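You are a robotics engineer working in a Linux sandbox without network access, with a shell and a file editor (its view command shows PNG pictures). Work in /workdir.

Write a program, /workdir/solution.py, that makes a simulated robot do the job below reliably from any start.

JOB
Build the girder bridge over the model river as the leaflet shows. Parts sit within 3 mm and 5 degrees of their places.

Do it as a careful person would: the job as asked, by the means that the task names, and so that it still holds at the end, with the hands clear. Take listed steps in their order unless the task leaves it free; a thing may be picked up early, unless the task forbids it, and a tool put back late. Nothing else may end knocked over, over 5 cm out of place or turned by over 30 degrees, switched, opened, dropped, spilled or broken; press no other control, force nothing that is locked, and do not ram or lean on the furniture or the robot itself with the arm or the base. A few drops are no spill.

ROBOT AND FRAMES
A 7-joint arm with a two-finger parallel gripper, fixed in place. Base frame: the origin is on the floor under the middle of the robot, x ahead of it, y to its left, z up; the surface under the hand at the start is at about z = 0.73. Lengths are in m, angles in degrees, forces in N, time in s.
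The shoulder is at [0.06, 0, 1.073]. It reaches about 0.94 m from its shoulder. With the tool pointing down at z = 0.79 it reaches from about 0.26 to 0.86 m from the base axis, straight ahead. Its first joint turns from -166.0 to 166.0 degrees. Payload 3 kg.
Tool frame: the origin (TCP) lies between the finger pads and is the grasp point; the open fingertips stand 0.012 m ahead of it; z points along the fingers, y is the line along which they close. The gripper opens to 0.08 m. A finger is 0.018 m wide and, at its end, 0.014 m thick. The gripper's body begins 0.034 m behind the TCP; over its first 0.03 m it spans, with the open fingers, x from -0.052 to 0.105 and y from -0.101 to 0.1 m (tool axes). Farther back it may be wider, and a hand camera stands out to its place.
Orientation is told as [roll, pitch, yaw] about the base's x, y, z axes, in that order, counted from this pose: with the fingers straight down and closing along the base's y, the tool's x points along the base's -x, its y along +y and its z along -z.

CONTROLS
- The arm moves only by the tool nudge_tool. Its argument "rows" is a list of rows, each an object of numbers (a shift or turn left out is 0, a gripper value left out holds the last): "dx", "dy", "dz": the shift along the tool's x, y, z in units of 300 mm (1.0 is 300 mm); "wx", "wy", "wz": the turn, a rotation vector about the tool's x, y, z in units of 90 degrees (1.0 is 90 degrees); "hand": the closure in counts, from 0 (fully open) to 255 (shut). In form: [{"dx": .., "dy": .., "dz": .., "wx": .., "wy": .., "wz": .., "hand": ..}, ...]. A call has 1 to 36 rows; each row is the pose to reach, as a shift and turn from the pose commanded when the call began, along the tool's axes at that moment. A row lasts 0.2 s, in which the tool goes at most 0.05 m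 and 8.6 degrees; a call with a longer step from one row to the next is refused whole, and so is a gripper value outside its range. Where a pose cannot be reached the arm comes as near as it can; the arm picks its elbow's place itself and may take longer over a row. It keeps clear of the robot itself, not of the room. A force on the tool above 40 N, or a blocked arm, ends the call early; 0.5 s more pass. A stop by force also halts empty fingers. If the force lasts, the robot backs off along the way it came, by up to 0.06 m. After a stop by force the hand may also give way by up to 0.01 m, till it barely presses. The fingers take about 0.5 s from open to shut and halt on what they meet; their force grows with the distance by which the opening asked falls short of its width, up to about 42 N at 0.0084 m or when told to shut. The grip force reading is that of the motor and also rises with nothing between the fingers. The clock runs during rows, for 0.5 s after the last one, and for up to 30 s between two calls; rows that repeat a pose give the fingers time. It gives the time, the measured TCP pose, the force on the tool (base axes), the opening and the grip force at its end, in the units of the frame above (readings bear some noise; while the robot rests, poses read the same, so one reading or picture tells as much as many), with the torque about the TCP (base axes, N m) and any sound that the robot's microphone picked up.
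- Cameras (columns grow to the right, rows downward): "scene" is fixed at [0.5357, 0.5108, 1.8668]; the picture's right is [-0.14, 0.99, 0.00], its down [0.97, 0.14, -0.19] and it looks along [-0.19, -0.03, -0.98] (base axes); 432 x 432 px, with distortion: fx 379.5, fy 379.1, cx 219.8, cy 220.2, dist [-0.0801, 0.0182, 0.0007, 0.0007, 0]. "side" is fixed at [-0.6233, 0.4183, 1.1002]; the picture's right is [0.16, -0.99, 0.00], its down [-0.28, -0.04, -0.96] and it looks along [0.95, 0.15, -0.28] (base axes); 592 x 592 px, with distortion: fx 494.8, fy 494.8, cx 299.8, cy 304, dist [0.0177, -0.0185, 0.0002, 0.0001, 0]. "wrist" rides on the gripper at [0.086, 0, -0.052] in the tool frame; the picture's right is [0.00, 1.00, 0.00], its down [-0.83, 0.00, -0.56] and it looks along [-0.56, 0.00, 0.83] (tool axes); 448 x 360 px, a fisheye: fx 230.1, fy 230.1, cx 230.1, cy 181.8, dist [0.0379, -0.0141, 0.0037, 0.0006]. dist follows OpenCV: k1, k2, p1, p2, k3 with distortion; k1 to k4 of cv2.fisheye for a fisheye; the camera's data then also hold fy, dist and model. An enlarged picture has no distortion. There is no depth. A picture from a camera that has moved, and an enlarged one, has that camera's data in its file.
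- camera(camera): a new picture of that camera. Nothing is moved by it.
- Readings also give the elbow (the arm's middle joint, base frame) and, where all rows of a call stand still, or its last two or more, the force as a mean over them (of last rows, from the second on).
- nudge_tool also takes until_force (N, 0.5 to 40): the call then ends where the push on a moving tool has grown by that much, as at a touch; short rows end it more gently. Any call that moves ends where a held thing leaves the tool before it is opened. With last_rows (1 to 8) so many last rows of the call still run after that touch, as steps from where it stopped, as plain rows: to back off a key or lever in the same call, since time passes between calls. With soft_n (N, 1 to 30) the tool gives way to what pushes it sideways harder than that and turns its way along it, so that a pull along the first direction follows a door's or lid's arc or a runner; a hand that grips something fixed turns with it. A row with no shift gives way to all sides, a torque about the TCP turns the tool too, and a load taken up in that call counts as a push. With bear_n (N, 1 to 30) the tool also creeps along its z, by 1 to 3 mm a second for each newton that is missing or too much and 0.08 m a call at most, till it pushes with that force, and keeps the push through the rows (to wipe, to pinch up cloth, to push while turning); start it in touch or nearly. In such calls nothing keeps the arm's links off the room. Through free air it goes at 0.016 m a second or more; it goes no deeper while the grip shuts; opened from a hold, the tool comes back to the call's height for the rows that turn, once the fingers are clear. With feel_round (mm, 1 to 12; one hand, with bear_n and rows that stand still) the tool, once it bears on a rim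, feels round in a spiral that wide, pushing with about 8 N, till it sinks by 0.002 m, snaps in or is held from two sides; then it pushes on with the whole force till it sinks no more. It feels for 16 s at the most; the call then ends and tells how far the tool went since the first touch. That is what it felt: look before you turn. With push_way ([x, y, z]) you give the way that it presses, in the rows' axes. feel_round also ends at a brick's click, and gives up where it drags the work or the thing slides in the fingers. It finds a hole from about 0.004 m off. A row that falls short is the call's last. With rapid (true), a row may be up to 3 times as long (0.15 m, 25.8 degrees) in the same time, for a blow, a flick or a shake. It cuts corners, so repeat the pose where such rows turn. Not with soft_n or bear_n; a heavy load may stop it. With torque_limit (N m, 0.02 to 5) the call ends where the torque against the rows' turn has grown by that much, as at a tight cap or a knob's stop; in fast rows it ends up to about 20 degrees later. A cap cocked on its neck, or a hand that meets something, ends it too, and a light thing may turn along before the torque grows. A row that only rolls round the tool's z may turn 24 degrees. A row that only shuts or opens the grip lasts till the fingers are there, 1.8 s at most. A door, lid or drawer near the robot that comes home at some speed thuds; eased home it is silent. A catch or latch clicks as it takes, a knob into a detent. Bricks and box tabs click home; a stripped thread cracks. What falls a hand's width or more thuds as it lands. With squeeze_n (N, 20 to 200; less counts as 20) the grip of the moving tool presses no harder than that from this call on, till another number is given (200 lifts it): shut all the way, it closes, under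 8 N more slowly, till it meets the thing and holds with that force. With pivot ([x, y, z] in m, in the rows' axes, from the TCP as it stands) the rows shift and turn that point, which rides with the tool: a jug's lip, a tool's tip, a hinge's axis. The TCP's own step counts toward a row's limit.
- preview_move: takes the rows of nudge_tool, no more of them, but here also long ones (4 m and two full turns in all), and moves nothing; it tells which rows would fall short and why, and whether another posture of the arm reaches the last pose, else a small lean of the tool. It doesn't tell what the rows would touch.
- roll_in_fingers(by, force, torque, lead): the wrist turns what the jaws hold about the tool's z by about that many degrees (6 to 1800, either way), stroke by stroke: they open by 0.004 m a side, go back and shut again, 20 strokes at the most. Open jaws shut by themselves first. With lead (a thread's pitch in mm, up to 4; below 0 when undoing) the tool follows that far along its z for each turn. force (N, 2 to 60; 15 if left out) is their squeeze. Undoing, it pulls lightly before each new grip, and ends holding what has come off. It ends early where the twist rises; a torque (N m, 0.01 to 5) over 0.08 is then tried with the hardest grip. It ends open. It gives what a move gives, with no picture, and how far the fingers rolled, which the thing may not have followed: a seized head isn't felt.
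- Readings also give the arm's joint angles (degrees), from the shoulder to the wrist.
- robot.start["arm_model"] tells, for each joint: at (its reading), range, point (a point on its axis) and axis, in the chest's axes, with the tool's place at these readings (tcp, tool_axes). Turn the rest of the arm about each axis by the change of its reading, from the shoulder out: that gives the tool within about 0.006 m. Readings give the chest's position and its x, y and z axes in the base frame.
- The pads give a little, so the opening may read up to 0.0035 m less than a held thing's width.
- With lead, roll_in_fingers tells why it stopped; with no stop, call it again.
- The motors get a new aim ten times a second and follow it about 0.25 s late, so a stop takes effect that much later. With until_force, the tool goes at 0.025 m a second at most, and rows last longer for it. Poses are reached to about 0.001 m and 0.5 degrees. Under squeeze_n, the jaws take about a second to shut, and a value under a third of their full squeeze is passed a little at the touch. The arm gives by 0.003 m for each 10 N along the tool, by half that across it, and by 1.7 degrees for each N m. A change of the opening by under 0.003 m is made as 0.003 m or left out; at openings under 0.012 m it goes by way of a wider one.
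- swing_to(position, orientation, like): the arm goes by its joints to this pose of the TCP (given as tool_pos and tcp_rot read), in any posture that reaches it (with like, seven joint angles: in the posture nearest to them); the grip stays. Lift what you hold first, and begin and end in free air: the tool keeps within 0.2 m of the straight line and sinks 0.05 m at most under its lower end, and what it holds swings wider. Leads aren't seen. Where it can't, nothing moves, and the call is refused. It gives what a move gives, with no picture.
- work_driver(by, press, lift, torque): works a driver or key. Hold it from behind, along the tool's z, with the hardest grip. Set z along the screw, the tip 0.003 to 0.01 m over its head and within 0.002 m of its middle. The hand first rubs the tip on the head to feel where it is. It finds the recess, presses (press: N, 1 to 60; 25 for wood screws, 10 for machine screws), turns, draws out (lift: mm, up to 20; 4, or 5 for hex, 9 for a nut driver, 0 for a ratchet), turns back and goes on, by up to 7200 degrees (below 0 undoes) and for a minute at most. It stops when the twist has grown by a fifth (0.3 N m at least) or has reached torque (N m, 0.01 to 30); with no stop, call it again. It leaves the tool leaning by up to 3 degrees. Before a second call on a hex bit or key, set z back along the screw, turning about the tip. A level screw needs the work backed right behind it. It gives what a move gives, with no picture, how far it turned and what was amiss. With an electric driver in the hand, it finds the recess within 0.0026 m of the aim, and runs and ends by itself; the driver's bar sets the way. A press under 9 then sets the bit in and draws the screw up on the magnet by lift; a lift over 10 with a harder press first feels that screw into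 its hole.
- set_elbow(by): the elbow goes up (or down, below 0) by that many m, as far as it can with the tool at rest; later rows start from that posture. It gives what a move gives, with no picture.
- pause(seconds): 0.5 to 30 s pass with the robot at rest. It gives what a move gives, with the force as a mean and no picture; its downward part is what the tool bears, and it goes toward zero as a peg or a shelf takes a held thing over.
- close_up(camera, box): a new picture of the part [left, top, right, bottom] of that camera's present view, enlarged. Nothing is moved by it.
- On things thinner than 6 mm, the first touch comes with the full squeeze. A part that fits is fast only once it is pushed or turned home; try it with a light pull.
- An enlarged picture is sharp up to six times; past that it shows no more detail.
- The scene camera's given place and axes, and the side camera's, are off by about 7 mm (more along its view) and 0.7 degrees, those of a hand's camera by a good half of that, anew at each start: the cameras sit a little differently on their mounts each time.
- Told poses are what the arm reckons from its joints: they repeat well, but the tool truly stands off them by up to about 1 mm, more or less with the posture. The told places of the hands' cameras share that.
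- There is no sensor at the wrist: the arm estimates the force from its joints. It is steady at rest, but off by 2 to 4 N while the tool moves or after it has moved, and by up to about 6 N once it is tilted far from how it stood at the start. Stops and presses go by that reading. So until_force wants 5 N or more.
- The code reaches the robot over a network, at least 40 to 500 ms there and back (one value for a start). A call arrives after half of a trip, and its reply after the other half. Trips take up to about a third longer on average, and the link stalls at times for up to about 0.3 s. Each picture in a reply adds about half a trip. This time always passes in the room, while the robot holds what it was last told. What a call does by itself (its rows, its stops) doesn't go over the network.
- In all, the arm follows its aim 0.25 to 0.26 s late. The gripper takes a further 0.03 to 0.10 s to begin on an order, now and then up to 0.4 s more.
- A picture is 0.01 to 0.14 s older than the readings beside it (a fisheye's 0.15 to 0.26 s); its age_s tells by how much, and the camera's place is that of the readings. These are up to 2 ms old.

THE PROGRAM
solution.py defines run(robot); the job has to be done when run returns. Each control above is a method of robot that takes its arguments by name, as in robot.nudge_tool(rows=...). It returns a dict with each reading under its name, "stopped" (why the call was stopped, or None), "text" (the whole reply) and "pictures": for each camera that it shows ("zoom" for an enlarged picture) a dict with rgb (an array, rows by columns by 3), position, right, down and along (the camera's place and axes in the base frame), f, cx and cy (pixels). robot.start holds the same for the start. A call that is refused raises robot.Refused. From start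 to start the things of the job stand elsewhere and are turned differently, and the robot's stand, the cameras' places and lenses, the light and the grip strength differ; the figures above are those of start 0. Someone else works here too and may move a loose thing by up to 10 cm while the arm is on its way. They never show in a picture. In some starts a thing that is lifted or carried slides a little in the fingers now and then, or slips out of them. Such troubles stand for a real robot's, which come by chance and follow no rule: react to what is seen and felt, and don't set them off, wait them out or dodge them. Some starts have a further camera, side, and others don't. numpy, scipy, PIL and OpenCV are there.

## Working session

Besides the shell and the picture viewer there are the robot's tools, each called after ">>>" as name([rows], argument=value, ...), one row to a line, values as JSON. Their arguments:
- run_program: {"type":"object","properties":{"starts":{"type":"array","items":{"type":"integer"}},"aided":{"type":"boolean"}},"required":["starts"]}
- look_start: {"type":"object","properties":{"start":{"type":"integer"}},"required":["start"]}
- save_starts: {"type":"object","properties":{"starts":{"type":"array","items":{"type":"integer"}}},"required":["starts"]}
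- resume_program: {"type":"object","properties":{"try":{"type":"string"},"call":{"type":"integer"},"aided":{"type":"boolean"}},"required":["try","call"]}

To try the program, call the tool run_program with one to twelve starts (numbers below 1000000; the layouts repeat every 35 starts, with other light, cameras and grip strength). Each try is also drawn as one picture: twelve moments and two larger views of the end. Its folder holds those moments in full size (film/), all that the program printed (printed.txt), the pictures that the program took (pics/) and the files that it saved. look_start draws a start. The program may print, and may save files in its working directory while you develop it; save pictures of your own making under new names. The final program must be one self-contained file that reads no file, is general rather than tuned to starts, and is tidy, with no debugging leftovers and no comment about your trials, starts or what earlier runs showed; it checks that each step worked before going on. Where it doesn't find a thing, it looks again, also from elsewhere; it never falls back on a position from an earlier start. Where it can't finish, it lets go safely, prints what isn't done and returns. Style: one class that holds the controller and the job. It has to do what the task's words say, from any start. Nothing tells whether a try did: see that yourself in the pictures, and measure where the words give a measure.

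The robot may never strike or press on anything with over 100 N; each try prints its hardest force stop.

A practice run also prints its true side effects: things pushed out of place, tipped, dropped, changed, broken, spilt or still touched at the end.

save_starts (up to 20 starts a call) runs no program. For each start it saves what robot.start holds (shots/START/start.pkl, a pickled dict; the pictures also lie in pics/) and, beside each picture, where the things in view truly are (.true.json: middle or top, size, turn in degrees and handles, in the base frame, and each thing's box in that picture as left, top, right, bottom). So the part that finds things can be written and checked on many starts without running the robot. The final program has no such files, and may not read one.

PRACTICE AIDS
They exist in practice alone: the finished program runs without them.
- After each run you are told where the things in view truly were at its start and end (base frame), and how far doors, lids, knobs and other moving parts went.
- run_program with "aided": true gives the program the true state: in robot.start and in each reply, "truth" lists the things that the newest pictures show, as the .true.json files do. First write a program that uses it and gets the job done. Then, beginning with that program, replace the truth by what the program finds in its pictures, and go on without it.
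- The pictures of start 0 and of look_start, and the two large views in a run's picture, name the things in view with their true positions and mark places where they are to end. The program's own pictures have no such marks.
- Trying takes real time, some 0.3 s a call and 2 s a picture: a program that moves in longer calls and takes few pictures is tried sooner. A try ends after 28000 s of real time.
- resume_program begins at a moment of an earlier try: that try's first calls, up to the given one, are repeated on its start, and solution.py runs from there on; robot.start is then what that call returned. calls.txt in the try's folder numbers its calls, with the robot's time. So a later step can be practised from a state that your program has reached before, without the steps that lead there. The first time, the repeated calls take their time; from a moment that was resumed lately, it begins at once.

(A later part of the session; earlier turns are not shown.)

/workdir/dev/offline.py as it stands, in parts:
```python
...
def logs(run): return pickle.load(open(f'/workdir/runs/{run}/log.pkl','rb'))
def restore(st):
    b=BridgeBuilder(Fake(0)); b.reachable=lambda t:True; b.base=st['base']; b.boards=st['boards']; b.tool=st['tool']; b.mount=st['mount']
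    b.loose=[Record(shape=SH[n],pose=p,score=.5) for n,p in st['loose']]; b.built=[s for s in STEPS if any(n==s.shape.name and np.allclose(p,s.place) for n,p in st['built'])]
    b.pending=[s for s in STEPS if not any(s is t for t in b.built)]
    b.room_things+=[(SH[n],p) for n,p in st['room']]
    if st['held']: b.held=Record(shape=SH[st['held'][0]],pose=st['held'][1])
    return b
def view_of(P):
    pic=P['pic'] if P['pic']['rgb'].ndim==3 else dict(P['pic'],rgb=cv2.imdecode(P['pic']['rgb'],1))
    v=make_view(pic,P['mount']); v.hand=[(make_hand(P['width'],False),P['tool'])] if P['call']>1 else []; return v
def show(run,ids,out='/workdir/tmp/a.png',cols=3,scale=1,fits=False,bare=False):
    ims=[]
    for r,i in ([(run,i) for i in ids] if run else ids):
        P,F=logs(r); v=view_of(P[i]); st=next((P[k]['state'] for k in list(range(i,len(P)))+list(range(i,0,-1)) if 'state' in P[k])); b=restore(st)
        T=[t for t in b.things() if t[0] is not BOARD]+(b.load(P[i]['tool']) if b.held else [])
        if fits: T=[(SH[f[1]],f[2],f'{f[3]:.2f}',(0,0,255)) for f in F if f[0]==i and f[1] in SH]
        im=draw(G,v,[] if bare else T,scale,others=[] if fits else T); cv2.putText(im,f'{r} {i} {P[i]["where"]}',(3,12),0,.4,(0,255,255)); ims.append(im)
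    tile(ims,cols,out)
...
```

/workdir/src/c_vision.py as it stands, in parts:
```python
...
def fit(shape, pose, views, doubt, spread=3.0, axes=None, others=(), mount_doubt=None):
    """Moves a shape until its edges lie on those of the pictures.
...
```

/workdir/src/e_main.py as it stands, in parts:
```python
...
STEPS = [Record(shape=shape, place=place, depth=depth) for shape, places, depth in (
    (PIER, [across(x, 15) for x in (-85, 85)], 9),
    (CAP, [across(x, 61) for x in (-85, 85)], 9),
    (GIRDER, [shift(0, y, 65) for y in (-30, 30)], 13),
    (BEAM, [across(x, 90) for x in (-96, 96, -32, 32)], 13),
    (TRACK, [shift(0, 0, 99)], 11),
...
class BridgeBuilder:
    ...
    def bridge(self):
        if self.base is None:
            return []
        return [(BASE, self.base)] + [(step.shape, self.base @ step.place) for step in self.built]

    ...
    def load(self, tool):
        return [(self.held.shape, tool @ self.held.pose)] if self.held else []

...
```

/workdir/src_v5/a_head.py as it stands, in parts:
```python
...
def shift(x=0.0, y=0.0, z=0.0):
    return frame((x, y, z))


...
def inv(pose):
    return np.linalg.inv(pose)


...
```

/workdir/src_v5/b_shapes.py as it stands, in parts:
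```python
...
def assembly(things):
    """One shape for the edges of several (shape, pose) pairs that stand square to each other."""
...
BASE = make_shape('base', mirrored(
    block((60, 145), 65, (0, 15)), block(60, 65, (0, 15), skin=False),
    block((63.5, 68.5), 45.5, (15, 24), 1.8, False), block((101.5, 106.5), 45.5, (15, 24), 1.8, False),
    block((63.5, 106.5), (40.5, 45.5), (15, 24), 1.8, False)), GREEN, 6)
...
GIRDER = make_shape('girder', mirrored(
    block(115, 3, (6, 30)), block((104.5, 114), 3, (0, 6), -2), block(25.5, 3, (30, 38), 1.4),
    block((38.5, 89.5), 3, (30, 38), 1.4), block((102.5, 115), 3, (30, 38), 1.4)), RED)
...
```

```bash
cd /workdir && cat dev/footer.py dev/mk.sh dev/ed.py dev/offline.py dev/err.py dev/hist.py dev/sum.py dev/L.sh; ls runs | tail -20
```

```text
# ======== development logging ========
import pickle as _pk, time as _tm, sys as _sys, traceback as _tb
np.set_printoptions(suppress=True, linewidth=200, formatter={'float': lambda v: f'{v:.1f}'.replace('-0.0', '0.0').removesuffix('.0')})
_LOG = open('log.txt', 'w', buffering=1); _PICS = []; _FITS = []; _T0 = _tm.time()
def _say(*a): print(f'[{_tm.time()-_T0:5.0f}]', *a, file=_LOG)
_mv = make_view
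def make_view(picture, *a):
    v = _mv(picture, *a); v.id = len(_PICS) - 1; return v
def _ps(p):
    e = Rotation.from_matrix(p[:3, :3]).as_euler('xyz', degrees=True); return f'{p[:3,3].round(1)}{e.round(1)}'
class _Proxy:
    def __init__(s, r): s._r = r; s.start = r.start; s.Refused = r.Refused; s.n = 0; s.b = None
    def __getattr__(s, name):
        f = getattr(s._r, name)
        def call(**kw):
            r = f(**kw); s.n += 1
            if name == 'close_up':
                b = s.b
                _PICS.append(dict(pic=dict(r['pictures']['zoom'], rgb=cv2.imencode('.png', r['pictures']['zoom']['rgb'])[1]), call=s.n, truth=r.get('truth'), tool=camera_of(r['pictures']['zoom']) @ inv(b.camera_on_hand), width=b.opening, mount=b.mount.copy(), where=_sys._getframe(2).f_code.co_name, t=_tm.time()-_T0))
                _say(f'  #{s.n} pic {len(_PICS)-1} creep', step_of(inv(b.tool) @ _PICS[-1]['tool']) if kw['camera'] == 'wrist' else '')
            elif name == 'preview_move':
                if r.get('would fall short'): _say(f'  #{s.n} preview', r['text'][:300].replace('\n', ' '))
            else:
                M = frame(np.multiply(r['tool_pos'], 1000), Rotation.from_euler('xyz', r['tcp_rot'], degrees=True).as_matrix() @ TOOL_DOWN)
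                if 'rows' not in kw: s.C = M
                else: s.C = s.C @ pose_of(np.array([kw['rows'][-1].get(k, 0) for k in ('dx', 'dy', 'dz', 'wx', 'wy', 'wz')]) * ([300] * 3 + [90] * 3))
                e = step_of(inv(s.C) @ M)
                if r['stopped']: s.C = M
                _say(f"  #{s.n} {name[:5]} {len(kw.get('rows', []))} {[k[:5] for k in kw if k != 'rows']} t={r['t']}", M[:3, 3].round(1), r['tcp_rot'], 'e', e.round(1), 'F', np.round(r['wrist_force']), 'w', round(r['width'] * 1000, 1), 'q', np.round(r['joint angles'][1:]), (r['stopped'] or '')[:70])
            return r
        return call
def _state(b):
    return dict(base=None if b.base is None else b.base.copy(), boards=[p.copy() for p in b.boards], loose=[(p.shape.name, p.pose.copy()) for p in b.loose], built=[(s.shape.name, s.place) for s in b.built],
                held=b.held and (b.held.shape.name, b.held.pose.copy()), tool=b.tool.copy(), mount=b.mount.copy(), room=[(getattr(s, 'name', 'wall'), p) for s, p in b.room_things[1:]])
_fit = fit
def fit(shape, pose, views, *a, **k):
    r = _fit(shape, pose, views, *a, **k)
    _FITS.append((views[-1].id, shape.name, r.pose, r.match, r.count, r.support, pose)); return r
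_BEST = [None]; _bf = best_fit; _fh = fit_held
def fit_held(shape, hold, tool, views):
    r = _fh(shape, hold, tool, views); _BEST[0] = (0, shape.name, r.pose, r.match, r.count, r.support, tool @ hold); return r
def best_fit(shape, starts, *a, **k):
    r = _bf(shape, starts, *a, **k); _BEST[0] = (0, shape.name, r.pose, r.match, r.count, r.merit, starts[0]); _BEST.append(_BEST[0]); return r
def _wrap(name):
    f = getattr(BridgeBuilder, name)
    def g(b, *a, **k):
        before = [(p.shape.name, p.pose) for p in b.loose]; n = len(_FITS); held = b.held and b.held.pose.copy(); base = None if b.base is None else b.base.copy()
        if name in ('search', 'set_down', 'recover', 'rescan', 'untangle'): _say('==', name, len(b.built))
        del _BEST[1:]
        if name == 'advance': _say('== complete', b.pending[0].shape.name, len(b.built))
        try:
            r = f(b, *a, **k)
        except Exception as e:
            if not getattr(e, 'seen', 0): e.seen = 1; _say('!!', name, e, [round(float(x[3]), 2) for x in _FITS[n:]][:8])
            raise
        finally:
            if _PICS and name in ('locate', 'check_base', 'check_hold', 'misfit', 'survey_board', 'calibrate', 'take_stock'): _PICS[-1]['state'] = _state(b)
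        F = _FITS[n:]
        if name == 'advance': _FITS.clear()
        pass; best = _BEST[0] if F else None
        if name == 'check_hold': _say('  hold', step_of(b.held.pose @ inv(held)), f'm={best[3]:.2f}/{best[5]:.2f} n={best[4]}')
        if name == 'check_base': _say('  base', step_of(inv(base) @ b.base), f'm={max(x[3] for x in F):.2f}')
        if name in ('locate', 'misfit') and best:
            for best in _BEST[1:]: _say(' ', name, best[1], round(float(r), 2), step_of(inv(best[6]) @ best[2]), _ps(best[2]), f'm={best[3]:.2f}/{best[5]:.2f} n={best[4]}')
        if name == 'plan_for' and r: _say('  plan', f'{r.cost:.2f}', 'grasp', _ps(r.grasp), 'open', r.opening, 'direct' if r.step else 'clear' if r.rough else 'berth')
        if name == 'calibrate': _say('  mount', step_of(b.mount), _ps(b.base), f'm={F[-1][3]:.2f}')
        if name in ('survey', 'rescan'):
            for p in b.loose:
                if name == 'survey' or not any(n == p.shape.name and gap(q, p.pose)[0] < 4 for n, q in before): _say('  loose', p.shape.name, _ps(p.pose), round(getattr(p, 'score', 0), 2))
            if name == 'rescan':
                for t in _PICS[-1]['truth'] or []:
                    key = t['name'].split()[-1]
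                    if key in ('pier', 'cap', 'girder', 'beam', 'railing', 'deck') and not any(np.linalg.norm(apply(q, s.middle) - np.multiply(t['centre'], 1000)) < 5 for s, q in b.things()): _say('  ?? UNKNOWN', key, t['centre'], t['yaw'], t['tilt'])
            for s, p in (b.room_things[1:] + [(BOARD, p) for p in b.boards]) * (name == 'survey'): _say('  fixed', getattr(s, 'name', 'wall'), _ps(p))
        return r
    setattr(BridgeBuilder, name, g)
for _n in ('untangle', 'advance', 'search', 'rescan', 'set_down', 'recover', 'check_hold', 'check_base', 'locate', 'misfit', 'plan_for', 'calibrate', 'survey', 'survey_board', 'take_stock', 'approach', 'pick', 'build_in', 'go'): _wrap(_n)
def run(robot):
    p = _Proxy(robot); b = p.b = BridgeBuilder(p); p.C = b.tool.copy()
    try:
        _DEV(b) if '_DEV' in globals() else b.run()
    except Exception:
        _say(_tb.format_exc()); print(_tb.format_exc()[-600:])
    finally:
        _pk.dump((_PICS, []), open('log.pkl', 'wb')); _say('end')
_rec = BridgeBuilder.recover; _NREC = {}
def _recover(b, **k):
    n = len(b.built); _NREC[n] = _NREC.get(n, 0) + 1
    if _NREC[n] > 5: raise KeyError('dev abort: too many troubles on one step')
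    return _rec(b, **k)
BridgeBuilder.recover = _recover
_lg = BridgeBuilder.let_go
def _let_go(b):
    held = b.held; pose = b.tool @ held.pose; _lg(b)
    if slender(held.shape) and abs(pose[2, 0]) > 0.9 and _PICS[-1]['truth']:
        b.photograph(NEAR)
        _say('  STOOD?', held.shape.name, f'believed tilt {np.degrees(np.arcsin(pose[2, 1])):.1f}', apply(pose, held.shape.middle), [(t['centre'], t['tilt']) for t in _PICS[-1]['truth'] if held.shape.name in t['name']])
BridgeBuilder.let_go = _let_go
#!/bin/bash
# mk.sh [final|extra-file]
cd /workdir
if [ "$1" = final ]; then cat src/*.py > solution.py; else cat src/*.py dev/footer.py $1 > solution.py; fi
python -m py_compile solution.py && wc -l solution.py
def sub(f,a,b):
    f='/workdir/'+(f if '/' in f else 'src/'+{'a':'a_head','b':'b_shapes','c':'c_vision','d':'d_plan','e':'e_main'}[f]+'.py'); s=open(f).read(); assert s.count(a)==1,(f,s.count(a),a); open(f,'w').write(s.replace(a,b))
def span(f,a,b,new):
    f='/workdir/'+(f if '/' in f else 'src/'+{'a':'a_head','b':'b_shapes','c':'c_vision','d':'d_plan','e':'e_main'}[f]+'.py'); s=open(f).read(); i=s.index(a); j=s.index(b,i+1) if b else len(s); open(f,'w').write(s[:i]+new+s[j:])
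import sys; sys.path.insert(0,'/workdir/dev')
from vis import *; from truth import truth
G=load(); globals().update({k:v for k,v in G.items() if not k.startswith('__')})
NAMES={'stone pier':(PIER,90),'pier cap':(CAP,90),'cross beam':(BEAM,90),'plate girder':(GIRDER,0),'bridge railing':(RAILING,0),'track deck':(TRACK,0),'river base':(BASE,0)}
def true_pose(t):
    """approximate: tilt direction unknown"""
    sh,dy=NAMES[t['name']]; c=np.array(t['centre'])*1000
    up=Y if t['tilt']>60 else Z
    p=shift(*c[:2])@turn(Z,t['yaw']+dy)@resting(sh,90*up[1],0,0)
    p[2,3]+=c[2]-apply(p,sh.middle)[2]
    return sh,p
class Fake:
    Refused=ValueError
    def __init__(s,i): s.start=pickle.load(open(f'/workdir/shots/{i}/start.pkl','rb'))
def world(i):
    b=BridgeBuilder(Fake(i)); T=truth(i); b.reachable=lambda tools:True
    for t in T:
        if t['name']=='river base': b.base=levelled(true_pose(t)[1])
        elif t['name'] in NAMES:
            sh,p=true_pose(t); b.loose.append(Record(shape=sh,pose=p,tilt=t['tilt'],score=.7))
            if sh is GIRDER: b.boards.append(board_under(p))
        elif 'leaflet' in t['name']:
            b.room_things.append((LEAFLET,shift(*np.array(t['centre'])*1000)@turn(Z,t['yaw'])@shift(0,-96.5,-133)@LEAFLET_LEAN))
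    r=min(b.boards,key=lambda p:heading(p[:3,3]-SHOULDER))
    s=np.sign(r[:3,0]@(r[:3,3]-b.base[:3,3]))
    b.room_things.append((WALL,r@turn(Z,-90*s)@shift(0,288,0)))
    return b
def ps(p):
    return f'{p[:3,3].round(1)}{Rotation.from_matrix(p[:3,:3]).as_euler("xyz",degrees=True).round(0)}'
SH={s.name:s for s in (BASE,PIER,CAP,GIRDER,BEAM,TRACK,RAILING,BOARD,LEAFLET)}; SH['wall']=WALL
def logs(run): return pickle.load(open(f'/workdir/runs/{run}/log.pkl','rb'))
def restore(st):
    b=BridgeBuilder(Fake(0)); b.reachable=lambda t:True; b.base=st['base']; b.boards=st['boards']; b.tool=st['tool']; b.mount=st['mount']
    b.loose=[Record(shape=SH[n],pose=p,score=.5) for n,p in st['loose']]; b.built=[s for s in STEPS if any(n==s.shape.name and np.allclose(p,s.place) for n,p in st['built'])]
    b.pending=[s for s in STEPS if not any(s is t for t in b.built)]
    b.room_things+=[(SH[n],p) for n,p in st['room']]
    if st['held']: b.held=Record(shape=SH[st['held'][0]],pose=st['held'][1])
    return b
def view_of(P):
    pic=P['pic'] if P['pic']['rgb'].ndim==3 else dict(P['pic'],rgb=cv2.imdecode(P['pic']['rgb'],1))
    v=make_view(pic,P['mount']); v.hand=[(make_hand(P['width'],False),P['tool'])] if P['call']>1 else []; return v
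def show(run,ids,out='/workdir/tmp/a.png',cols=3,scale=1,fits=False,bare=False):
    ims=[]
    for r,i in ([(run,i) for i in ids] if run else ids):
        P,F=logs(r); v=view_of(P[i]); st=next((P[k]['state'] for k in list(range(i,len(P)))+list(range(i,0,-1)) if 'state' in P[k])); b=restore(st)
        T=[t for t in b.things() if t[0] is not BOARD]+(b.load(P[i]['tool']) if b.held else [])
        if fits: T=[(SH[f[1]],f[2],f'{f[3]:.2f}',(0,0,255)) for f in F if f[0]==i and f[1] in SH]
        im=draw(G,v,[] if bare else T,scale,others=[] if fits else T); cv2.putText(im,f'{r} {i} {P[i]["where"]}',(3,12),0,.4,(0,255,255)); ims.append(im)
    tile(ims,cols,out)
if __name__=='__main__':
  for i in map(int,sys.argv[1:]) if sys.argv[1:] else range(35):
    b=world(i); out=[]; t0=time.time()
    for step in STEPS:
        for n in range(4):
            c=[p for p in b.loose if p.shape is step.shape]
            if not c: out.append('none'); b.built.append(step); break
            part=max(c,key=lambda part: part.pose[2, 2] - gap(part.pose, b.base @ step.place)[0] / 2000)
            plan=b.plan_for(part,step)
            if not plan: out.append(f'FAIL:{step.shape.name}'); b.loose=[p for p in b.loose if p is not part]; b.built.append(step); break
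            b.tool=plan.goal@plan.grasp
            pitch=np.degrees(np.arccos(-b.tool[2,2]))
            out.append(f'{step.shape.name[:2]}{"" if plan.step else "S"}:{plan.cost:.1f}'+(f'/p{pitch:.0f}' if pitch>1 else ''))
            if plan.step: b.loose=[p for p in b.loose if p is not part]; b.built.append(step); break
            part.pose=plan.goal
    print(i,' '.join(out),f'{time.time()-t0:.0f}s',flush=True)
"""errors of the finished bridge against the base, from the last truth"""
import sys,glob,pickle,numpy as np
NOM={'stone pier':[(x,0) for x in(-85,85)],'pier cap':[(x,0) for x in(-85,85)],'plate girder':[(0,y) for y in(-30,30)],'cross beam':[(x,0) for x in(-96,-32,32,96)],'track deck':[(0,0)],'bridge railing':[(0,y) for y in(-45,45)]}
for pat in sys.argv[1:]:
  for f in sorted(glob.glob(f'/workdir/runs/{pat}*/log.pkl')):
    P=pickle.load(open(f,'rb'))[0]; T=P[-1]['truth']
    if not T or not any(t['name']=='river base' for t in T): continue
    B=next(t for t in T if t['name']=='river base'); c=np.array(B['centre'][:2])*1000; a=np.radians(B['yaw'])
    R=np.array([[np.cos(a),np.sin(a)],[-np.sin(a),np.cos(a)]]); out={}
    for t in T:
        if t['name'] in NOM:
            p=R@(np.array(t['centre'][:2])*1000-c); e=min((p-n for n in NOM[t['name']]),key=np.linalg.norm); out.setdefault(t['name'].split()[1][:3],[]).append(e)
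    if max(np.linalg.norm(e) for v in out.values() for e in v)>10: continue
    print(f[14:26],' '.join(f'{k}'+''.join(f'({e[0]:.0f},{e[1]:.0f})' for e in v).replace('-0','0') for k,v in out.items()),f'max {max(np.linalg.norm(e) for v in out.values() for e in v):.1f}')
"""history of lateral errors/tilts of built parts: hist.py run"""
import sys,pickle,numpy as np
NOM={'stone pier':[(x,0) for x in(-85,85)],'pier cap':[(x,0) for x in(-85,85)],'plate girder':[(0,y) for y in(-30,30)],'cross beam':[(x,0) for x in(-96,-32,32,96)],'track deck':[(0,0)],'bridge railing':[(0,y) for y in(-45,45)]}
P=pickle.load(open(f'/workdir/runs/{sys.argv[1]}/log.pkl','rb'))[0]; last=None
for i,p in enumerate(P):
    T=p['truth']
    if not T or not any(t['name']=='river base' for t in T) or p['where'] not in ('build_in','look','measure'): continue
    B=next(t for t in T if t['name']=='river base'); c=np.array(B['centre'][:2])*1000; a=np.radians(B['yaw'])
    R=np.array([[np.cos(a),np.sin(a)],[-np.sin(a),np.cos(a)]]); out=[]
    for t in T:
        if t['name'] in NOM and 0.78<t['centre'][2]<0.853:
            q=R@(np.array(t['centre'][:2])*1000-c); e=min((q-n for n in NOM[t['name']]),key=np.linalg.norm)
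            if np.linalg.norm(e)<6: out.append(f"{t['name'].split()[1][:1]}{e[1]:+.0f}"+(f"/{t['tilt']}" if t['tilt'] else ''))
    s=f'{c} '+' '.join(sorted(out))
    if s!=last and p['where']!='measure': print(i,p['call'],p['where'],s); last=s
import sys,glob,re
for d in sorted(glob.glob(f'/workdir/runs/{sys.argv[1]}*'),key=lambda d:int(d.split('start')[-1])):
    L=open(d+'/log.txt').read().split('\n'); cur=''
    print('##',d.split('/')[-1],'layout',int(d.split('start')[-1])%35,L[-2][:8], open(d+'/printed.txt').read().strip().split('\n')[-1][:70])
    n=0
    for i,l in enumerate(L):
        if '== complete' in l: cur=l.split('complete ')[1]
        if '!!' in l or 'Error' in l:
            n+=1
            if n<=int(sys.argv[2] if sys.argv[2:] else 4): print(f'   {i+1} [{cur}]',re.sub(r'np.float64|; the commanded.*one','',l[8:])[:150])
    if n>4: print('   ...',n)
#!/bin/bash
# L.sh run from,to : compact log
sed -n "$2p" runs/$1/log.txt | sed 's/ creep.*//; s/ e \[[^]]*\]//; s/ q3 [-0-9]*//; s/the force on the tool c.*/touch/' | cut -c9-170 | awk '/ pic /{printf "<%s>",$3; next} {print}'
023_start209
024_start211
024_start215
024_start219
024_start222
024_start230
024_start235
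025_start243
025_start250
025_start262
025_start275
026_start250
027_start280
027_start283
027_start289
027_start301
027_start304
027_start307
027_start311
027_start314
```

```bash
cd /workdir && python dev/err.py 027 025 024; python dev/hist.py 027_start283 | tail -20; python dev/sum.py 027; grep -n "== complete" runs/027_start283/log.txt | tail -5
```

```text
027_start280 pie(-1,-1)(-1,0) cap(-1,0)(0,-1) gir(-1,0)(-1,-1) bea(-1,0)(-1,0)(0,1)(-1,-1) rai(0,0)(0,0) dec(-1,0) max 1.4
027_start283 pie(-1,0)(-1,0) cap(0,0)(-1,-1) gir(-1,1)(-1,2) bea(-1,3)(-2,3)(-1,2)(-1,3) rai(-2,4)(-1,3) dec(-1,3) max 3.9
027_start289 pie(0,1)(0,0) cap(0,1)(0,0) gir(1,0)(0,0) bea(1,1)(0,1)(1,0)(1,0) rai(0,0)(1,1) dec(1,1) max 1.5
027_start304 pie(1,1)(0,0) cap(1,1)(1,-1) gir(1,-1)(1,0) bea(1,0)(1,-1)(1,0)(1,-2) rai(0,-1)(1,-1) dec(1,-1) max 2.4
027_start307 pie(-1,1)(0,-1) cap(1,-2)(1,1) gir(2,0)(0,0) bea(0,0)(1,-2)(2,0)(1,-3) rai(2,-2)(0,-2) dec(2,-2) max 3.2
027_start311 pie(0,2)(1,1) cap(0,2)(1,1) gir(1,1)(1,1) bea(1,0)(1,1)(0,1)(1,2) rai(1,1)(1,1) dec(1,1) max 2.0
027_start314 pie(-1,0)(0,1) cap(0,0)(0,1) gir(-1,1)(0,0) bea(0,1)(-1,0)(0,1)(-1,2) rai(0,0)(0,0) dec(0,1) max 1.8
025_start243 pie(-1,0)(-1,0) cap(-1,0)(-1,0) gir(0,0)(0,0) bea(0,0)(0,0)(-1,0)(0,1) rai(0,0)(0,1) dec(-1,0) max 1.5
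025_start250 pie(0,1)(1,0) cap(1,0)(0,1) gir(0,1)(1,1) bea(1,1)(1,1)(0,1)(0,1) rai(0,0)(0,1) dec(0,0) max 1.1
024_start235 pie(0,1)(0,-1) cap(0,-1)(0,0) gir(1,0)(1,-1) bea(0,-1)(1,-1)(0,-1)(1,-1) rai(0,-1)(1,-1) dec(1,0) max 1.6
2 6 look [427. 447.] 
26 82 build_in [426. 444.] 
34 110 build_in [426. 444.] c-0
40 133 build_in [426. 444.] c-0 c-0
46 155 build_in [426. 444.] c-0 c-0 g-0
52 179 build_in [426. 444.] c-0 c-1 g+0 g-0
58 201 build_in [426. 444.] b-1 c-0 c-1 g-0 g-0
64 223 build_in [426. 444.] b-1 b-1 c-0 c-1 g-0 g-1
70 247 build_in [426. 444.] b-0 b-1 b-1 c-0 c-1 g-0 g-0
86 314 build_in [426. 444.] b+1 b-0 b-1 b-1 c-0 c-1 g-0 g-0
92 336 build_in [426. 444.] b+3 b+3 b+3 b+4 c-0 c-1 d+3 g+1/10 g+2/10
100 360 build_in [426. 444.] b+2 b+3 b+3 b+3 c-0 c-1 d+3 g+1/9 g+2/9 r+3
108 385 build_in [426. 444.] b+2 b+3 b+3 b+3 c-0 c-1 d+3 g+1/9 g+2/9 r+3 r+4
## 027_start280 layout 0 [ 1615]  The bridge is built.
## 027_start283 layout 3 [ 1586]  The bridge is built.
   345 [cross beam 9] !! go the cross beam has slipped from the fingers []
## 027_start289 layout 9 [ 1368]  The bridge is built.
   278 [cross beam 7] !! pick the fingers did not close on the cross beam []
## 027_start301 layout 21 [  741]  KeyError: 'dev abort: too many troubles on one step'
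   86 [pier 1] !! approach there is no way to grip the pier []
   102 [pier 1] !! approach there is no way to grip the pier []
   116 [pier 1] !! approach there is no way to grip the pier []
   144 [pier 1] !! approach there is no way to grip the pier []
   ... 8
## 027_start304 layout 24 [ 1480]  The bridge is built.
   103 [cap 2] !! pick the fingers met something beside the cap []
   156 [cap 3] !! pick the fingers did not close on the cap []
   291 [cross beam 7] !! go the cross beam has slipped from the fingers []
## 027_start307 layout 27 [ 2291]  The bridge is built.
   177 [pier 1] !! build_in the pier does not go home [0.46, 0.46, 0.45, 0.42, 0.44, 0.2, 0.21, 0.3]
## 027_start311 layout 31 [ 1469]  The bridge is built.
   305 [cross beam 9] !! approach the cross beam is not where it was [0.21, 0.19, 0.22, 0.23, 0.23, 0.22, 0.24, 0.21]
## 027_start314 layout 34 [ 2347]  The bridge is built.
   410 [cross beam 9] !! approach there is no way to grip the cross beam []
   442 [cross beam 9] !! approach there is no way to grip the cross beam []
   460 [cross beam 9] !! approach there is no way to grip the cross beam []
   529 [track 10] !! go the track has slipped from the fingers []
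355:[ 1103] == complete cross beam 9
377:[ 1196] == complete cross beam 9
407:[ 1274] == complete track 10
435:[ 1369] == complete railing 11
465:[ 1458] == complete railing 12
```

```bash
cd /workdir && sed -n 407,500p runs/027_start283/log.txt | cut -c9-210; python dev/hist.py 027_start307 | tail -8; python dev/hist.py 027_start304 | tail -8
```

```text
== complete track 10
  plan 1.27 grasp [0 0 14.6][180 0 0] open 65.0 direct
  #320 nudge 18 [] t=492.6 [642.8 168 831.3] [28.4, 23.7, -44.1] e [-0.1 0.2 -0.3 0.2 -0.1 0.1] F [1 1 -2] w 65.5 q [30 1 117 63 39 8] 
  #321 pic 88 creep [0.6 0.3 -0.4 0.1 0.1 0]
  #322 nudge 9 [] t=495.2 [652.8 222 816.8] [0.9, -0.5, -44.0] e [0.7 0 0.1 0 -0.2 -0.1] F [1 0 -1] w 65.5 q [37 -19 108 19 37 52] 
  #323 pic 89 creep [-0.6 -0.4 0 0 0 -0.1]
  locate track 1.0 [0 0.8 1.1 0.5 0.1 -0.1] [654 221.2 739.4][-0.2 0.4 135.8] m=0.68/0.30 n=1409
  #324 nudge 2 [] t=497.1 [654.3 220.9 798.5] [-0.2, 0.0, -44.5] e [-0.2 0 0 0.2 0 0.2] F [1 -1 -2] w 65.5 q [40 -19 107 20 37 52] 
  #325 nudge 5 ['until'] t=499.5 [654.1 221.6 753.6] [-0.2, 0.0, -44.0] e [-0.4 0.2 -0.1 0.4 0.1 0] F [0 0 -1] w 65.5 q [45 -16 105 21 33 51] 
  #326 nudge 2 ['squee'] t=500.7 [653.8 221.5 753.3] [0.1, -0.4, -44.0] e [-0.2 -0.1 0.2 0.1 -0.3 0] F [0 -1 -1] w 57.5 q [45 -16 105 21 33 51] 
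  #327 nudge 4 [] t=502.1 [653.5 222.1 775.1] [0.1, -0.3, -44.0] e [0.5 0.2 0.4 0.1 -0.2 0] F [-1 0 -2] w 57.5 q [42 -17 106 20 34 52] 
  #328 nudge 21 [] t=507.0 [425 445.3 881.7] [-0.2, -0.2, 77.0] e [-0.4 0.6 0 0.1 0 0.2] F [0 -1 -1] w 57.5 q [20 4 122 -2 38 -25] 
  #329 pic 90 creep [0.1 0.9 0.2 0 -0.1 0]
  hold [0.1 0 -0.7 0.4 -0.4 0.3] m=0.61/0.14 n=1174
  base [-0.4 0.5 1 0.1 -0.3 -0.1] m=0.66
  #330 nudge 3 ['until'] t=510.7 [425.7 443.4 858.9] [0.3, -0.1, 77.5] e [0.2 0.5 0.2 0.2 -0.1 0.1] F [1 -1 -1] w 57.5 q [23 4 122 -2 35 -26] 
  #331 pic 91 creep [-0.1 0 0.1 0 0 0]
  hold [-0.1 0 0.1 0 -0.1 0] m=0.61/0.14 n=1174
  base [-0.2 0.6 0.1 0 0 0.2] m=0.68
  #332 nudge 2 [] t=514.2 [425.8 443.4 857.7] [0.7, 0.0, 77.5] e [0.3 -0.3 -0.1 -0.1 -0.2 0.2] F [1 0 -2] w 57.5 q [23 4 122 -2 36 -26] 
  #333 nudge 2 ['until'] t=515.7 [424.9 444 846.1] [0.2, 0.2, 77.8] e [-0.1 0.1 -1.2 0 0 0.1] F [2 -1 -1] w 57.5 q [24 4 122 -3 34 -25] stopped in row 2: the force on the tool changed by as much as was 
  #334 nudge 2 [] t=516.9 [424.9 443.9 846.1] [0.2, 0.2, 77.8] e [0.1 0 0 0 0 0] F [1 -1 -2] w 78.5 q [24 4 122 -3 34 -25] 
  #335 nudge 5 [] t=518.5 [425 444.4 901.4] [0.2, 0.2, 77.8] e [-0.1 0.2 -0.3 0 0 0] F [0 0 -2] w 78.5 q [18 5 122 -2 41 -26] 
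  #336 pic 92 creep [0 0 0 0 0 0]
  #338 nudge 8 [] t=521.0 [386.3 452.2 920.9] [-27.5, 0.2, 78.0] e [0.3 -0.1 0.1 -0.3 -0.1 -0.2] F [0 0 -2] w 78.5 q [12 -4 129 -44 38 16] 
  #339 pic 93 creep [0 -0.5 -0.9 0 -0.1 0]
  base [0.2 -3.9 0.4 0 0.1 -0.2] m=0.57
  misfit track 0.34 [-0.5 -0.1 0.4 -0.7 -0.3 0] [428.2 443.2 831.3][-0.7 -0.4 77.2] m=0.69/0.32 n=1397
== complete railing 11
  plan 1.49 grasp [42 0 30][180 0 0] open 19.0 direct
  #342 nudge 17 [] t=528.9 [701.3 210.2 845.8] [-28.0, 0.6, 135.5] e [0.3 -0.5 0.6 -0.2 -0.1 0] F [-2 1 -1] w 18.7 q [41 32 115 -22 7 -109] 
  #343 pic 94 creep [-0.3 0.3 0.7 0 0 0]
  #344 nudge 8 [] t=531.3 [729.1 239.9 825] [-0.3, 0.4, 135.7] e [-0.1 -0.6 0.5 0 -0.2 -0.1] F [0 -1 -1] w 18.7 q [48 21 86 -22 49 -104] 
  #345 pic 95 creep [-0.3 0.3 0.4 0 0.1 -0.1]
  locate railing 1.0 [1.8 -1.5 0 -0.7 0.8 0.3] [699.1 266.3 739.6][-0.5 0.3 -44.1] m=0.63/0.20 n=1025
  #346 nudge 2 [] t=533.0 [730.8 237.4 813.6] [0.0, 0.0, 135.7] e [-0.2 -0.5 1 0 -0.2 0.1] F [-1 0 -2] w 18.7 q [50 21 85 -22 49 -104] 
  #347 nudge 5 ['until'] t=535.4 [730.8 237.3 770.2] [0.1, 0.0, 136.3] e [-0.3 -0.4 -0.1 0 -0.1 -0.3] F [0 0 1] w 18.7 q [55 20 84 -23 46 -104] 
  #348 nudge 2 ['squee'] t=536.6 [731.2 237.3 770.2] [0.0, 0.0, 136.0] e [0 -0.7 -0.1 0.1 -0.1 0] F [0 0 3] w 5.0 q [55 20 84 -23 46 -104] 
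  #349 nudge 4 [] t=538.0 [731.2 236.9 791.5] [0.1, 0.0, 136.0] e [0.3 -0.3 0.6 0 -0.1 0] F [0 -1 0] w 5.0 q [52 20 85 -22 47 -105] 
  #350 nudge 15 [] t=541.6 [463.9 392.6 899.1] [-0.1, -0.1, 77.2] e [0.3 -0.3 0.1 0 -0.1 -0.1] F [1 0 0] w 5.0 q [18 21 124 -10 39 -26] 
  #351 pic 96 creep [0.4 0.1 -0.4 0 0 0]
  #352 pic 97 creep [0.1 0 -0.1 0 0 0]
  hold [0 0 0.4 1.1 0 -0.2] m=0.80/0.25 n=334
  base [-0.4 0.8 -0.4 0.1 0.1 0.1] m=0.56
  #353 nudge 3 ['until'] t=545.2 [463.5 392.3 876.8] [0.9, 0.1, 77.2] e [-0.4 -0.6 -0.2 0.3 -0.1 -0.3] F [0 -1 -2] w 5.0 q [20 20 124 -10 38 -26] 
  #354 pic 98 creep [-0.2 0.1 0.4 0 0 0]
  #355 pic 99 creep [0 0.1 0 0 0 0]
  hold [-0.1 0 0.2 -0.1 0.1 0] m=0.85/0.27 n=334
  base [-0.1 -0.4 0.1 0 0 -0.1] m=0.55
  #356 nudge 2 [] t=548.2 [463 391 875.3] [1.4, 0.3, 76.7] e [-0.1 -0.2 -0.3 -0.2 0.3 -0.1] F [0 0 -1] w 5.0 q [21 20 124 -10 38 -26] 
  #357 nudge 2 ['until'] t=549.3 [464 391.7 863.6] [1.0, -0.3, 76.8] e [-0.6 -0.6 -0.1 -0.2 0 0] F [0 1 -1] w 5.0 q [22 20 124 -11 36 -26] 
  #358 nudge 2 [] t=550.5 [463.9 391.6 863.6] [1.0, -0.3, 76.8] e [-0.5 -0.5 -0.1 -0.2 0 0] F [0 1 -1] w 25.0 q [22 20 124 -11 36 -26] 
  #359 nudge 5 [] t=552.1 [464.2 390.8 918.6] [1.0, -0.3, 76.8] e [0 -0.2 -0.2 -0.2 0 0] F [1 -1 0] w 25.0 q [16 22 124 -7 42 -28] 
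  #360 pic 100 creep [0.1 -0.4 0.1 0 -0.1 0.1]
  #362 nudge 8 [] t=554.6 [426.1 400.3 939.1] [-27.1, -0.1, 76.9] e [0.1 -0.3 0.2 -0.1 0.1 -0.1] F [-2 0 -1] w 25.0 q [8 16 133 -48 37 12] 
  #363 pic 101 creep [-0.2 0 -0.5 0 -0.1 0]
  base [0.1 0.4 -0.2 0.1 -0.1 -0.1] m=0.54
  misfit railing 0.46 [1 -0.9 -0.4 0 -0.5 0.2] [472.5 434.1 831][0.1 -0.5 77.3] m=0.56/0.15 n=970
== complete railing 12
  plan 1.32 grasp [42 0 30][180 0 0] open 19.0 direct
  #366 nudge 15 [] t=562.3 [233.3 675.6 844.1] [-27.8, 0.0, 135.9] e [0.2 0.6 -0.1 0 0.1 0.1] F [0 0 -1] w 19.0 q [40 24 104 -69 27 -7] 
  #367 pic 102 creep [-0.3 -0.2 0.3 0 0.1 0]
  #368 nudge 8 [] t=564.7 [260.9 705.1 824.6] [0.6, -0.3, 136.3] e [0 0.8 -0.2 -0.2 -0.1 -0.1] F [1 -2 0] w 19.0 q [58 38 77 -38 58 -44] 
  #369 set_e 0 ['by'] t=566.1 [261.3 705.2 824.7] [0.5, -0.4, 136.2] e [0 0 0 0 0 0] F [2 -2 -1] w 19.0 q [51 10 78 -10 52 -57] 
  #370 pic 103 creep [-0.1 0.3 0.4 -0.1 0.1 0]
  locate railing 1.0 [1.2 -1 0.5 0.1 0 -0.1] [229.8 732.6 739.7][-0.2 0.1 -44] m=0.59/0.18 n=1027
  locate railing 1.0 [0 0.3 0.2 0.7 -0.6 -0.2] [229.7 732.5 777.5][-179.5 0.7 -43.8] m=0.50/0.11 n=939
  #371 nudge 2 [] t=567.9 [261.2 703.5 814.2] [0.2, 0.1, 136.3] e [-0.1 0.2 0.2 -0.2 0.2 -0.3] F [1 -2 0] w 19.0 q [52 10 79 -10 50 -57] 
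  #372 nudge 5 ['until'] t=570.3 [261.6 704.3 768.9] [-0.1, -0.2, 135.8] e [-0.2 -0.3 0.7 -0.1 0.1 -0.2] F [1 -1 0] w 19.0 q [57 10 77 -11 47 -56] 
  #373 nudge 2 ['squee'] t=571.5 [261.6 704.3 769] [-0.1, -0.2, 135.8] e [-0.2 -0.3 0.6 -0.1 0.1 -0.2] F [1 -1 0] w 5.0 q [57 10 77 -11 47 -56] 
  #374 nudge 4 [] t=572.9 [261.4 703.8 791.2] [-0.1, -0.2, 135.8] e [-0.1 0.1 0.4 -0.1 0.1 -0.2] F [1 -1 -2] w 5.0 q [54 10 78 -11 48 -56] 
  #375 nudge 15 [] t=576.6 [374.6 412.5 896.5] [-0.1, -0.3, 76.9] e [-0.6 0.4 -0.3 0.3 0.1 0] F [0 -1 -1] w 5.0 q [11 -1 134 0 35 -25] 
  #376 pic 104 creep [0.7 -0.1 -0.4 0 -0.1 0.1]
  #377 pic 105 creep [0 0 0 0 0 0]
  hold [-0.2 0 0.3 -1.4 0 -0.5] m=0.74/0.23 n=334
  base [0.3 -0.6 1 -0.1 0.1 -0.1] m=0.53
  #378 nudge 3 ['until'] t=580.5 [375.5 412.5 876.7] [-1.1, -0.4, 76.4] e [-0.4 0.6 -0.9 0 -0.2 0.2] F [-1 -2 -1] w 5.0 q [13 -2 134 -1 32 -23] 
  #379 pic 106 creep [0 0.3 0.1 0 0 -0.1]
  #380 pic 107 creep [0 -0.1 0 0 0 0]
  hold [0.1 0 -0.1 0 0.1 0.1] m=0.65/0.18 n=334
  base [0.1 0.2 0.1 0 0 -0.1] m=0.48
  #381 nudge 2 [] t=584.0 [376.1 412.5 873.8] [-1.6, 0.0, 76.5] e [-0.4 -0.1 -0.4 0.1 0.1 0.1] F [0 -1 -1] w 5.0 q [14 -2 134 -2 32 -22] 
  #382 nudge 2 ['until'] t=585.0 [375.6 412.7 863.6] [-1.6, 0.0, 76.5] e [-0.4 -0.2 -1.2 0.3 0.3 0.1] F [1 -1 0] w 5.0 q [15 -2 134 -2 30 -22] 
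  #383 nudge 2 [] t=586.2 [375.5 412.8 863.1] [-1.6, -0.3, 76.5] e [-0.5 -0.1 -0.7 0.3 0 0.1] F [0 -1 0] w 25.0 q [15 -2 134 -2 30 -22] 
  #384 nudge 5 [] t=587.8 [373.6 412.7 918.8] [-1.7, 0.1, 76.5] e [-0.1 0.6 -0.9 0.4 0.1 0.1] F [1 -1 -1] w 25.0 q [8 -1 134 -2 38 -22] 
  #385 pic 108 creep [-0.2 0 0 0.1 0 0]
  #387 nudge 8 [] t=590.2 [335.5 422.4 937.6] [-29.5, -0.1, 76.8] e [-0.4 -0.3 -0.6 0.3 -0.1 -0.2] F [0 -1 -1] w 25.0 q [4 -2 138 -47 41 23] 
  #388 pic 109 creep [0.1 -0.1 -0.6 -0.1 0 0]
  base [0 -0.1 -0.2 0 0.1 0.2] m=0.53
  misfit railing 0.12 [0 0.2 0.2 0.3 0 -0.1] [383.8 454 832.5][0.2 0 76.9] m=0.61/0.16 n=932
  #390 nudge 10 [] t=597.5 [402.6 412.2 994.2] [0.2, -0.9, 50.2] e [-0.5 1.3 -0.5 0.1 0 -0.1] F [0 -2 0] w 79.5 q [3 -6 127 1 49 0] 
  #391 pic 110 creep [-0.1 -0.1 0.6 0 -0.1 0]
  #393 nudge 8 [] t=600.0 [468.3 489.7 991.2] [-0.3, 20.9, 50.2] e [-0.3 0.8 -1.3 0.3 -0.1 0] F [0 0 0] w 79.5 q [34 -9 80 4 88 -2] 
  #394 pic 111 creep [0.7 0.1 0.2 0.1 0.1 0]
88 316 build_in [280. 485.] c+1 c-1 g-0 g-0
94 338 build_in [280. 485.] b+1 c+1 c-1 g-0 g-1
100 360 build_in [280. 485.] b+2 b-2 c+1 c-1 g+0 g-0
106 383 build_in [280. 485.] b+0 b+1 b-2 c+1 c-1 g-0 g-0
112 405 build_in [280. 485.] b+0 b+1 b-1 b-2 c+1 c-1 g+0 g-0
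119 428 build_in [280. 485.] b+1 b+3 b+4 b+4 c+1 c-1 d+2 g+1/9 g+2/9
127 453 build_in [280. 485.] b+0 b-0 b-1 b-2 c+1 c-1 d-2 g-0 g-0 r-2
135 477 build_in [280. 485.] b+0 b-0 b-2 b-3 c+1 c-2 d-2 g-0 g-0 r-2 r-2
55 195 build_in [557. 380.] c+1 c-1 g+0 g-0
61 217 build_in [557. 380.] b-1 c+1 c-1 g-0 g-1
75 269 build_in [557. 380.] b+2 b-1 c+1 c-1 g+0 g-0
81 291 build_in [557. 380.] b+2 b-1 b-1 c+1 c-1 g+0 g+0
87 314 build_in [557. 380.] b+1 b-0 b-1 b-1 c+1 c-1 g+0 g-0
93 336 build_in [557. 380.] b+0 b-0 b-0 b-1 c+1 c-1 d+0 g+0 g-0
101 360 build_in [557. 380.] b+0 b-0 b-1 b-2 c+1 c-1 d-1 g-0 g-1 r-1
109 384 build_in [557. 380.] b-0 b-0 b-1 b-2 c+1 c-1 d-1 g-0 g-1 r-1 r-1
```

```bash
cd /workdir && cat > dev/sway.py <<'EOF'
import sys; sys.path.insert(0,'/workdir/dev')
from offline import *
def sway(b,views):
    out=[]
    things=[(BASE,np.eye(4))]+[(s.shape,s.place) for s in b.built]
    for riding in (False,True):
        g=[t for t in things if (t[1][2,3]>80)==riding and t[0] is not GIRDER]
        oth=[(s,b.base@p) for s,p in things if not any(p is q for _,q in g)]
        A=assembly(g)
        fits=[fit(A,b.base@shift(y=y),views,(0.5,5,0.5,0.05,0.05,0.2),1.5,axes=b.base,others=oth) for y in (0,2,-2,4,-4)]
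        r=max(fits,key=lambda r:r.match)
        out.append(((inv(b.base)@r.pose)[1,3],r.match,r.count))
    return out
for run in sys.argv[1:]:
    P,_=logs(run); print('##',run)
    for i,p in enumerate(P):
        if 'state' in p and p['where'] in('look_aside','look') and sum(n=='cross beam' for n,_ in p['state']['built']) and P[i-1]['where'] in('build_in','look'):
            b=restore(p['state']); T=p['truth']
            views=[view_of(P[i-1]),view_of(p)]
            t0=time.time(); o=sway(b,views)
            tl=[t['tilt'] for t in T if t['name']=='plate girder']
            print(i,p['where'],len(b.built),f'sway {o[1][0]-o[0][0]:+.1f}',' '.join(f'{y:+.1f}/{m:.2f}/{n}' for y,m,n in o),tl,f'{time.time()-t0:.1f}s',flush=True)
EOF
nproc; for r in 280 283 307 304 311 314; do python dev/sway.py 027_start$r > tmp/sw$r.txt 2>&1 & done; wait; cat tmp/sw*.txt
```

```text
2
## 027_start280
63 look_aside 7 sway -0.2 -0.3/0.60/1099 -0.5/0.70/402 [0, 0] 3.0s
69 look_aside 8 sway -0.3 -0.1/0.56/1433 -0.4/0.67/624 [0, 0] 3.2s
75 look_aside 9 sway -0.4 +0.2/0.55/1615 -0.3/0.67/1101 [0, 0] 5.3s
81 look_aside 10 sway -0.6 +0.2/0.55/1517 -0.4/0.64/1607 [0, 0] 6.4s
87 look_aside 11 sway +0.4 -0.3/0.62/480 +0.1/0.65/2634 [0, 0] 7.1s
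95 look_aside 12 sway -0.0 +0.0/0.60/397 +0.0/0.61/3135 [0, 0] 10.1s
103 look_aside 13 sway +0.5 -0.4/0.61/780 +0.2/0.54/4352 [0, 0] 13.0s
105 look 13 sway +0.2 -0.2/0.60/474 +0.0/0.60/4314 [0, 0] 10.8s
## 027_start283
59 look_aside 7 sway +0.5 -0.2/0.64/1056 +0.3/0.74/406 [0, 0] 3.1s
65 look_aside 8 sway +1.2 -0.2/0.55/1020 +0.9/0.64/403 [0, 0] 2.3s
71 look_aside 9 sway +0.3 -0.1/0.62/1607 +0.2/0.66/1099 [0, 0] 5.2s
77 look 9 sway -0.6 +0.6/0.84/58 +0.0/0.00/0 [0, 0] 0.4s
87 look_aside 10 sway -0.0 +0.1/0.55/1198 +0.1/0.59/1434 [0, 0] 5.5s
93 look_aside 11 sway -2.2 +2.1/0.57/434 -0.1/0.67/2614 [10, 10] 7.2s
101 look_aside 12 sway -2.9 +2.8/0.60/457 -0.1/0.58/3101 [9, 9] 9.2s
109 look_aside 13 sway -2.7 +2.8/0.60/751 +0.1/0.56/4223 [9, 9] 12.9s
111 look 13 sway -2.8 +2.8/0.55/437 -0.0/0.57/4434 [9, 9] 11.7s
## 027_start304
62 look_aside 7 sway +0.4 -0.1/0.62/1031 +0.3/0.74/405 [0, 0] 2.4s
68 look 7 sway +0.5 +0.0/0.64/1723 +0.5/0.71/457 [0, 0] 2.8s
76 look_aside 8 sway -1.1 +0.2/0.62/1043 -0.9/0.74/405 [0, 0] 2.6s
82 look_aside 9 sway +0.2 +0.0/0.57/1599 +0.2/0.67/1097 [0, 0] 5.6s
88 look_aside 10 sway +0.1 -0.1/0.59/1508 +0.0/0.66/1491 [0, 0] 6.1s
94 look_aside 11 sway -0.5 +0.4/0.62/391 -0.0/0.69/2581 [0, 0] 6.2s
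102 look_aside 12 sway -0.3 +0.2/0.64/750 -0.1/0.61/3119 [0, 0] 9.5s
110 look_aside 13 sway +0.6 -0.5/0.65/765 +0.2/0.64/4225 [0, 0] 12.7s
112 look 13 sway +0.3 -0.3/0.63/454 +0.1/0.61/4376 [0, 0] 10.6s
## 027_start307
95 look_aside 7 sway -0.5 -0.3/0.60/1020 -0.8/0.75/405 [0, 0] 2.9s
101 look_aside 8 sway -0.5 -0.1/0.59/1426 -0.7/0.75/623 [0, 0] 3.2s
107 look_aside 9 sway -0.3 -0.1/0.58/1614 -0.4/0.70/1109 [0, 0] 5.7s
113 look_aside 10 sway -0.2 -0.0/0.58/1527 -0.2/0.65/1601 [0, 0] 7.0s
120 look_aside 11 sway +3.1 -3.0/0.72/441 +0.1/0.69/2635 [9, 9] 6.6s
128 look_aside 12 sway -1.3 +0.9/0.59/494 -0.4/0.61/3248 [0, 0] 10.2s
136 look_aside 13 sway -0.4 +0.4/0.63/742 +0.0/0.62/4142 [0, 0] 12.3s
138 look 13 sway -1.1 +1.1/0.63/412 -0.1/0.64/4357 [0, 0] 11.5s
## 027_start311
53 look_aside 7 sway -0.0 +0.2/0.60/1037 +0.1/0.72/405 [0, 0] 3.2s
59 look_aside 8 sway +0.7 +0.2/0.57/1463 +0.9/0.64/625 [0, 0] 3.6s
65 look_aside 9 sway +0.6 -0.0/0.55/1632 +0.6/0.62/1115 [0, 0] 5.7s
69 look 9 sway +0.0 +0.0/0.00/0 +0.0/0.00/0 [0, 0] 0.2s
80 look_aside 10 sway +0.5 -0.0/0.61/1185 +0.4/0.61/1439 [0, 0] 5.8s
86 look_aside 11 sway -1.8 +1.7/0.64/462 -0.2/0.61/2625 [0, 1] 6.4s
94 look_aside 12 sway -0.9 +0.9/0.65/430 -0.1/0.62/2991 [1, 0] 9.1s
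102 look_aside 13 sway -0.8 +0.8/0.61/364 -0.0/0.58/3875 [0, 0] 11.9s
104 look 13 sway -0.6 +0.5/0.57/675 -0.1/0.58/4344 [0, 0] 11.8s
## 027_start314
73 look_aside 7 sway -0.6 +0.1/0.58/1074 -0.5/0.65/406 [0, 0] 2.9s
79 look_aside 8 sway +0.5 +0.1/0.54/1428 +0.6/0.59/623 [0, 0] 3.1s
85 look_aside 9 sway +0.2 +0.1/0.54/1611 +0.3/0.59/1104 [0, 0] 5.8s
87 look 9 sway +0.2 -0.1/0.58/1478 +0.1/0.60/1319 [0, 0] 6.1s
89 look 9 sway -0.1 +0.1/0.56/1547 +0.0/0.58/1321 [0, 0] 5.5s
91 look 9 sway -0.1 +0.1/0.55/1547 +0.0/0.56/1323 [0, 0] 6.7s
93 look 9 sway -0.1 +0.1/0.56/1541 +0.1/0.60/1320 [0, 0] 5.5s
95 look 9 sway +2.5 -2.5/0.73/261 -0.0/0.00/0 [0, 0] 0.6s
97 look 9 sway -1.9 +1.9/0.83/129 -0.0/0.00/0 [0, 0] 0.5s
99 look 9 sway +0.1 -0.1/0.56/1576 +0.0/0.58/1323 [0, 0] 5.6s
105 look_aside 10 sway +0.4 -0.1/0.54/1503 +0.2/0.62/1600 [0, 0] 6.6s
109 look 10 sway +0.0 +0.0/0.00/0 +0.0/0.00/0 [0, 0] 0.2s
115 look_aside 11 sway -0.7 +0.6/0.58/444 -0.1/0.62/2629 [0, 0] 6.7s
123 look_aside 12 sway -1.0 +1.0/0.58/444 -0.1/0.58/3072 [0, 0] 3.2s
131 look_aside 13 sway -0.5 +0.5/0.56/715 -0.1/0.54/4178 [0, 0] 1.4s
133 look 13 sway -0.9 +0.6/0.55/719 -0.2/0.55/4382 [0, 0] 1.4s
```

```bash
cd /workdir && cat > dev/sway.py <<'EOF'
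import sys; sys.path.insert(0,'/workdir/dev')
from offline import *
FOOT=assembly([(BASE,np.eye(4))]+[(s.shape,s.place) for s in STEPS[:4]])
def sway(b,views):
    fits=[fit(FOOT,b.base@shift(y=y),views,(0.5,5,0.5,0.05,0.05,0.2),1.5,b.base,b.bridge()[5:]+b.load(b.tool)) for y in (0,2,-2,4,-4)]
    r=max(fits,key=lambda r:r.match)
    return ((inv(b.base)@r.pose)[1,3],r.match,r.count)
for run in sys.argv[1:]:
    P,_=logs(run); print('##',run)
    for i,p in enumerate(P):
        if 'state' in p and p['where']=='check_hold' and sum(n=='track' for n,_ in p['state']['built']):
            b=restore(p['state']); T=p['truth']
            o=sway(b,[view_of(P[i-1])])
            tl=[t['tilt'] for t in T if t['name']=='plate girder']
            print(i,p['where'],len(b.built),'%+.1f/%.2f/%d'%o,tl,flush=True)
EOF
for r in 280 283 307 304 311 314 289; do python dev/sway.py 027_start$r > tmp/sw$r.txt 2>&1 & done; wait; cat tmp/sw*.txt; python -c "
import sys; sys.path.insert(0,'dev')
from offline import *
show('027_start283',[98,106,109],scale=1)"
```

```text
## 027_start280
## 027_start283
## 027_start289
## 027_start304
## 027_start307
## 027_start311
## 027_start314
```

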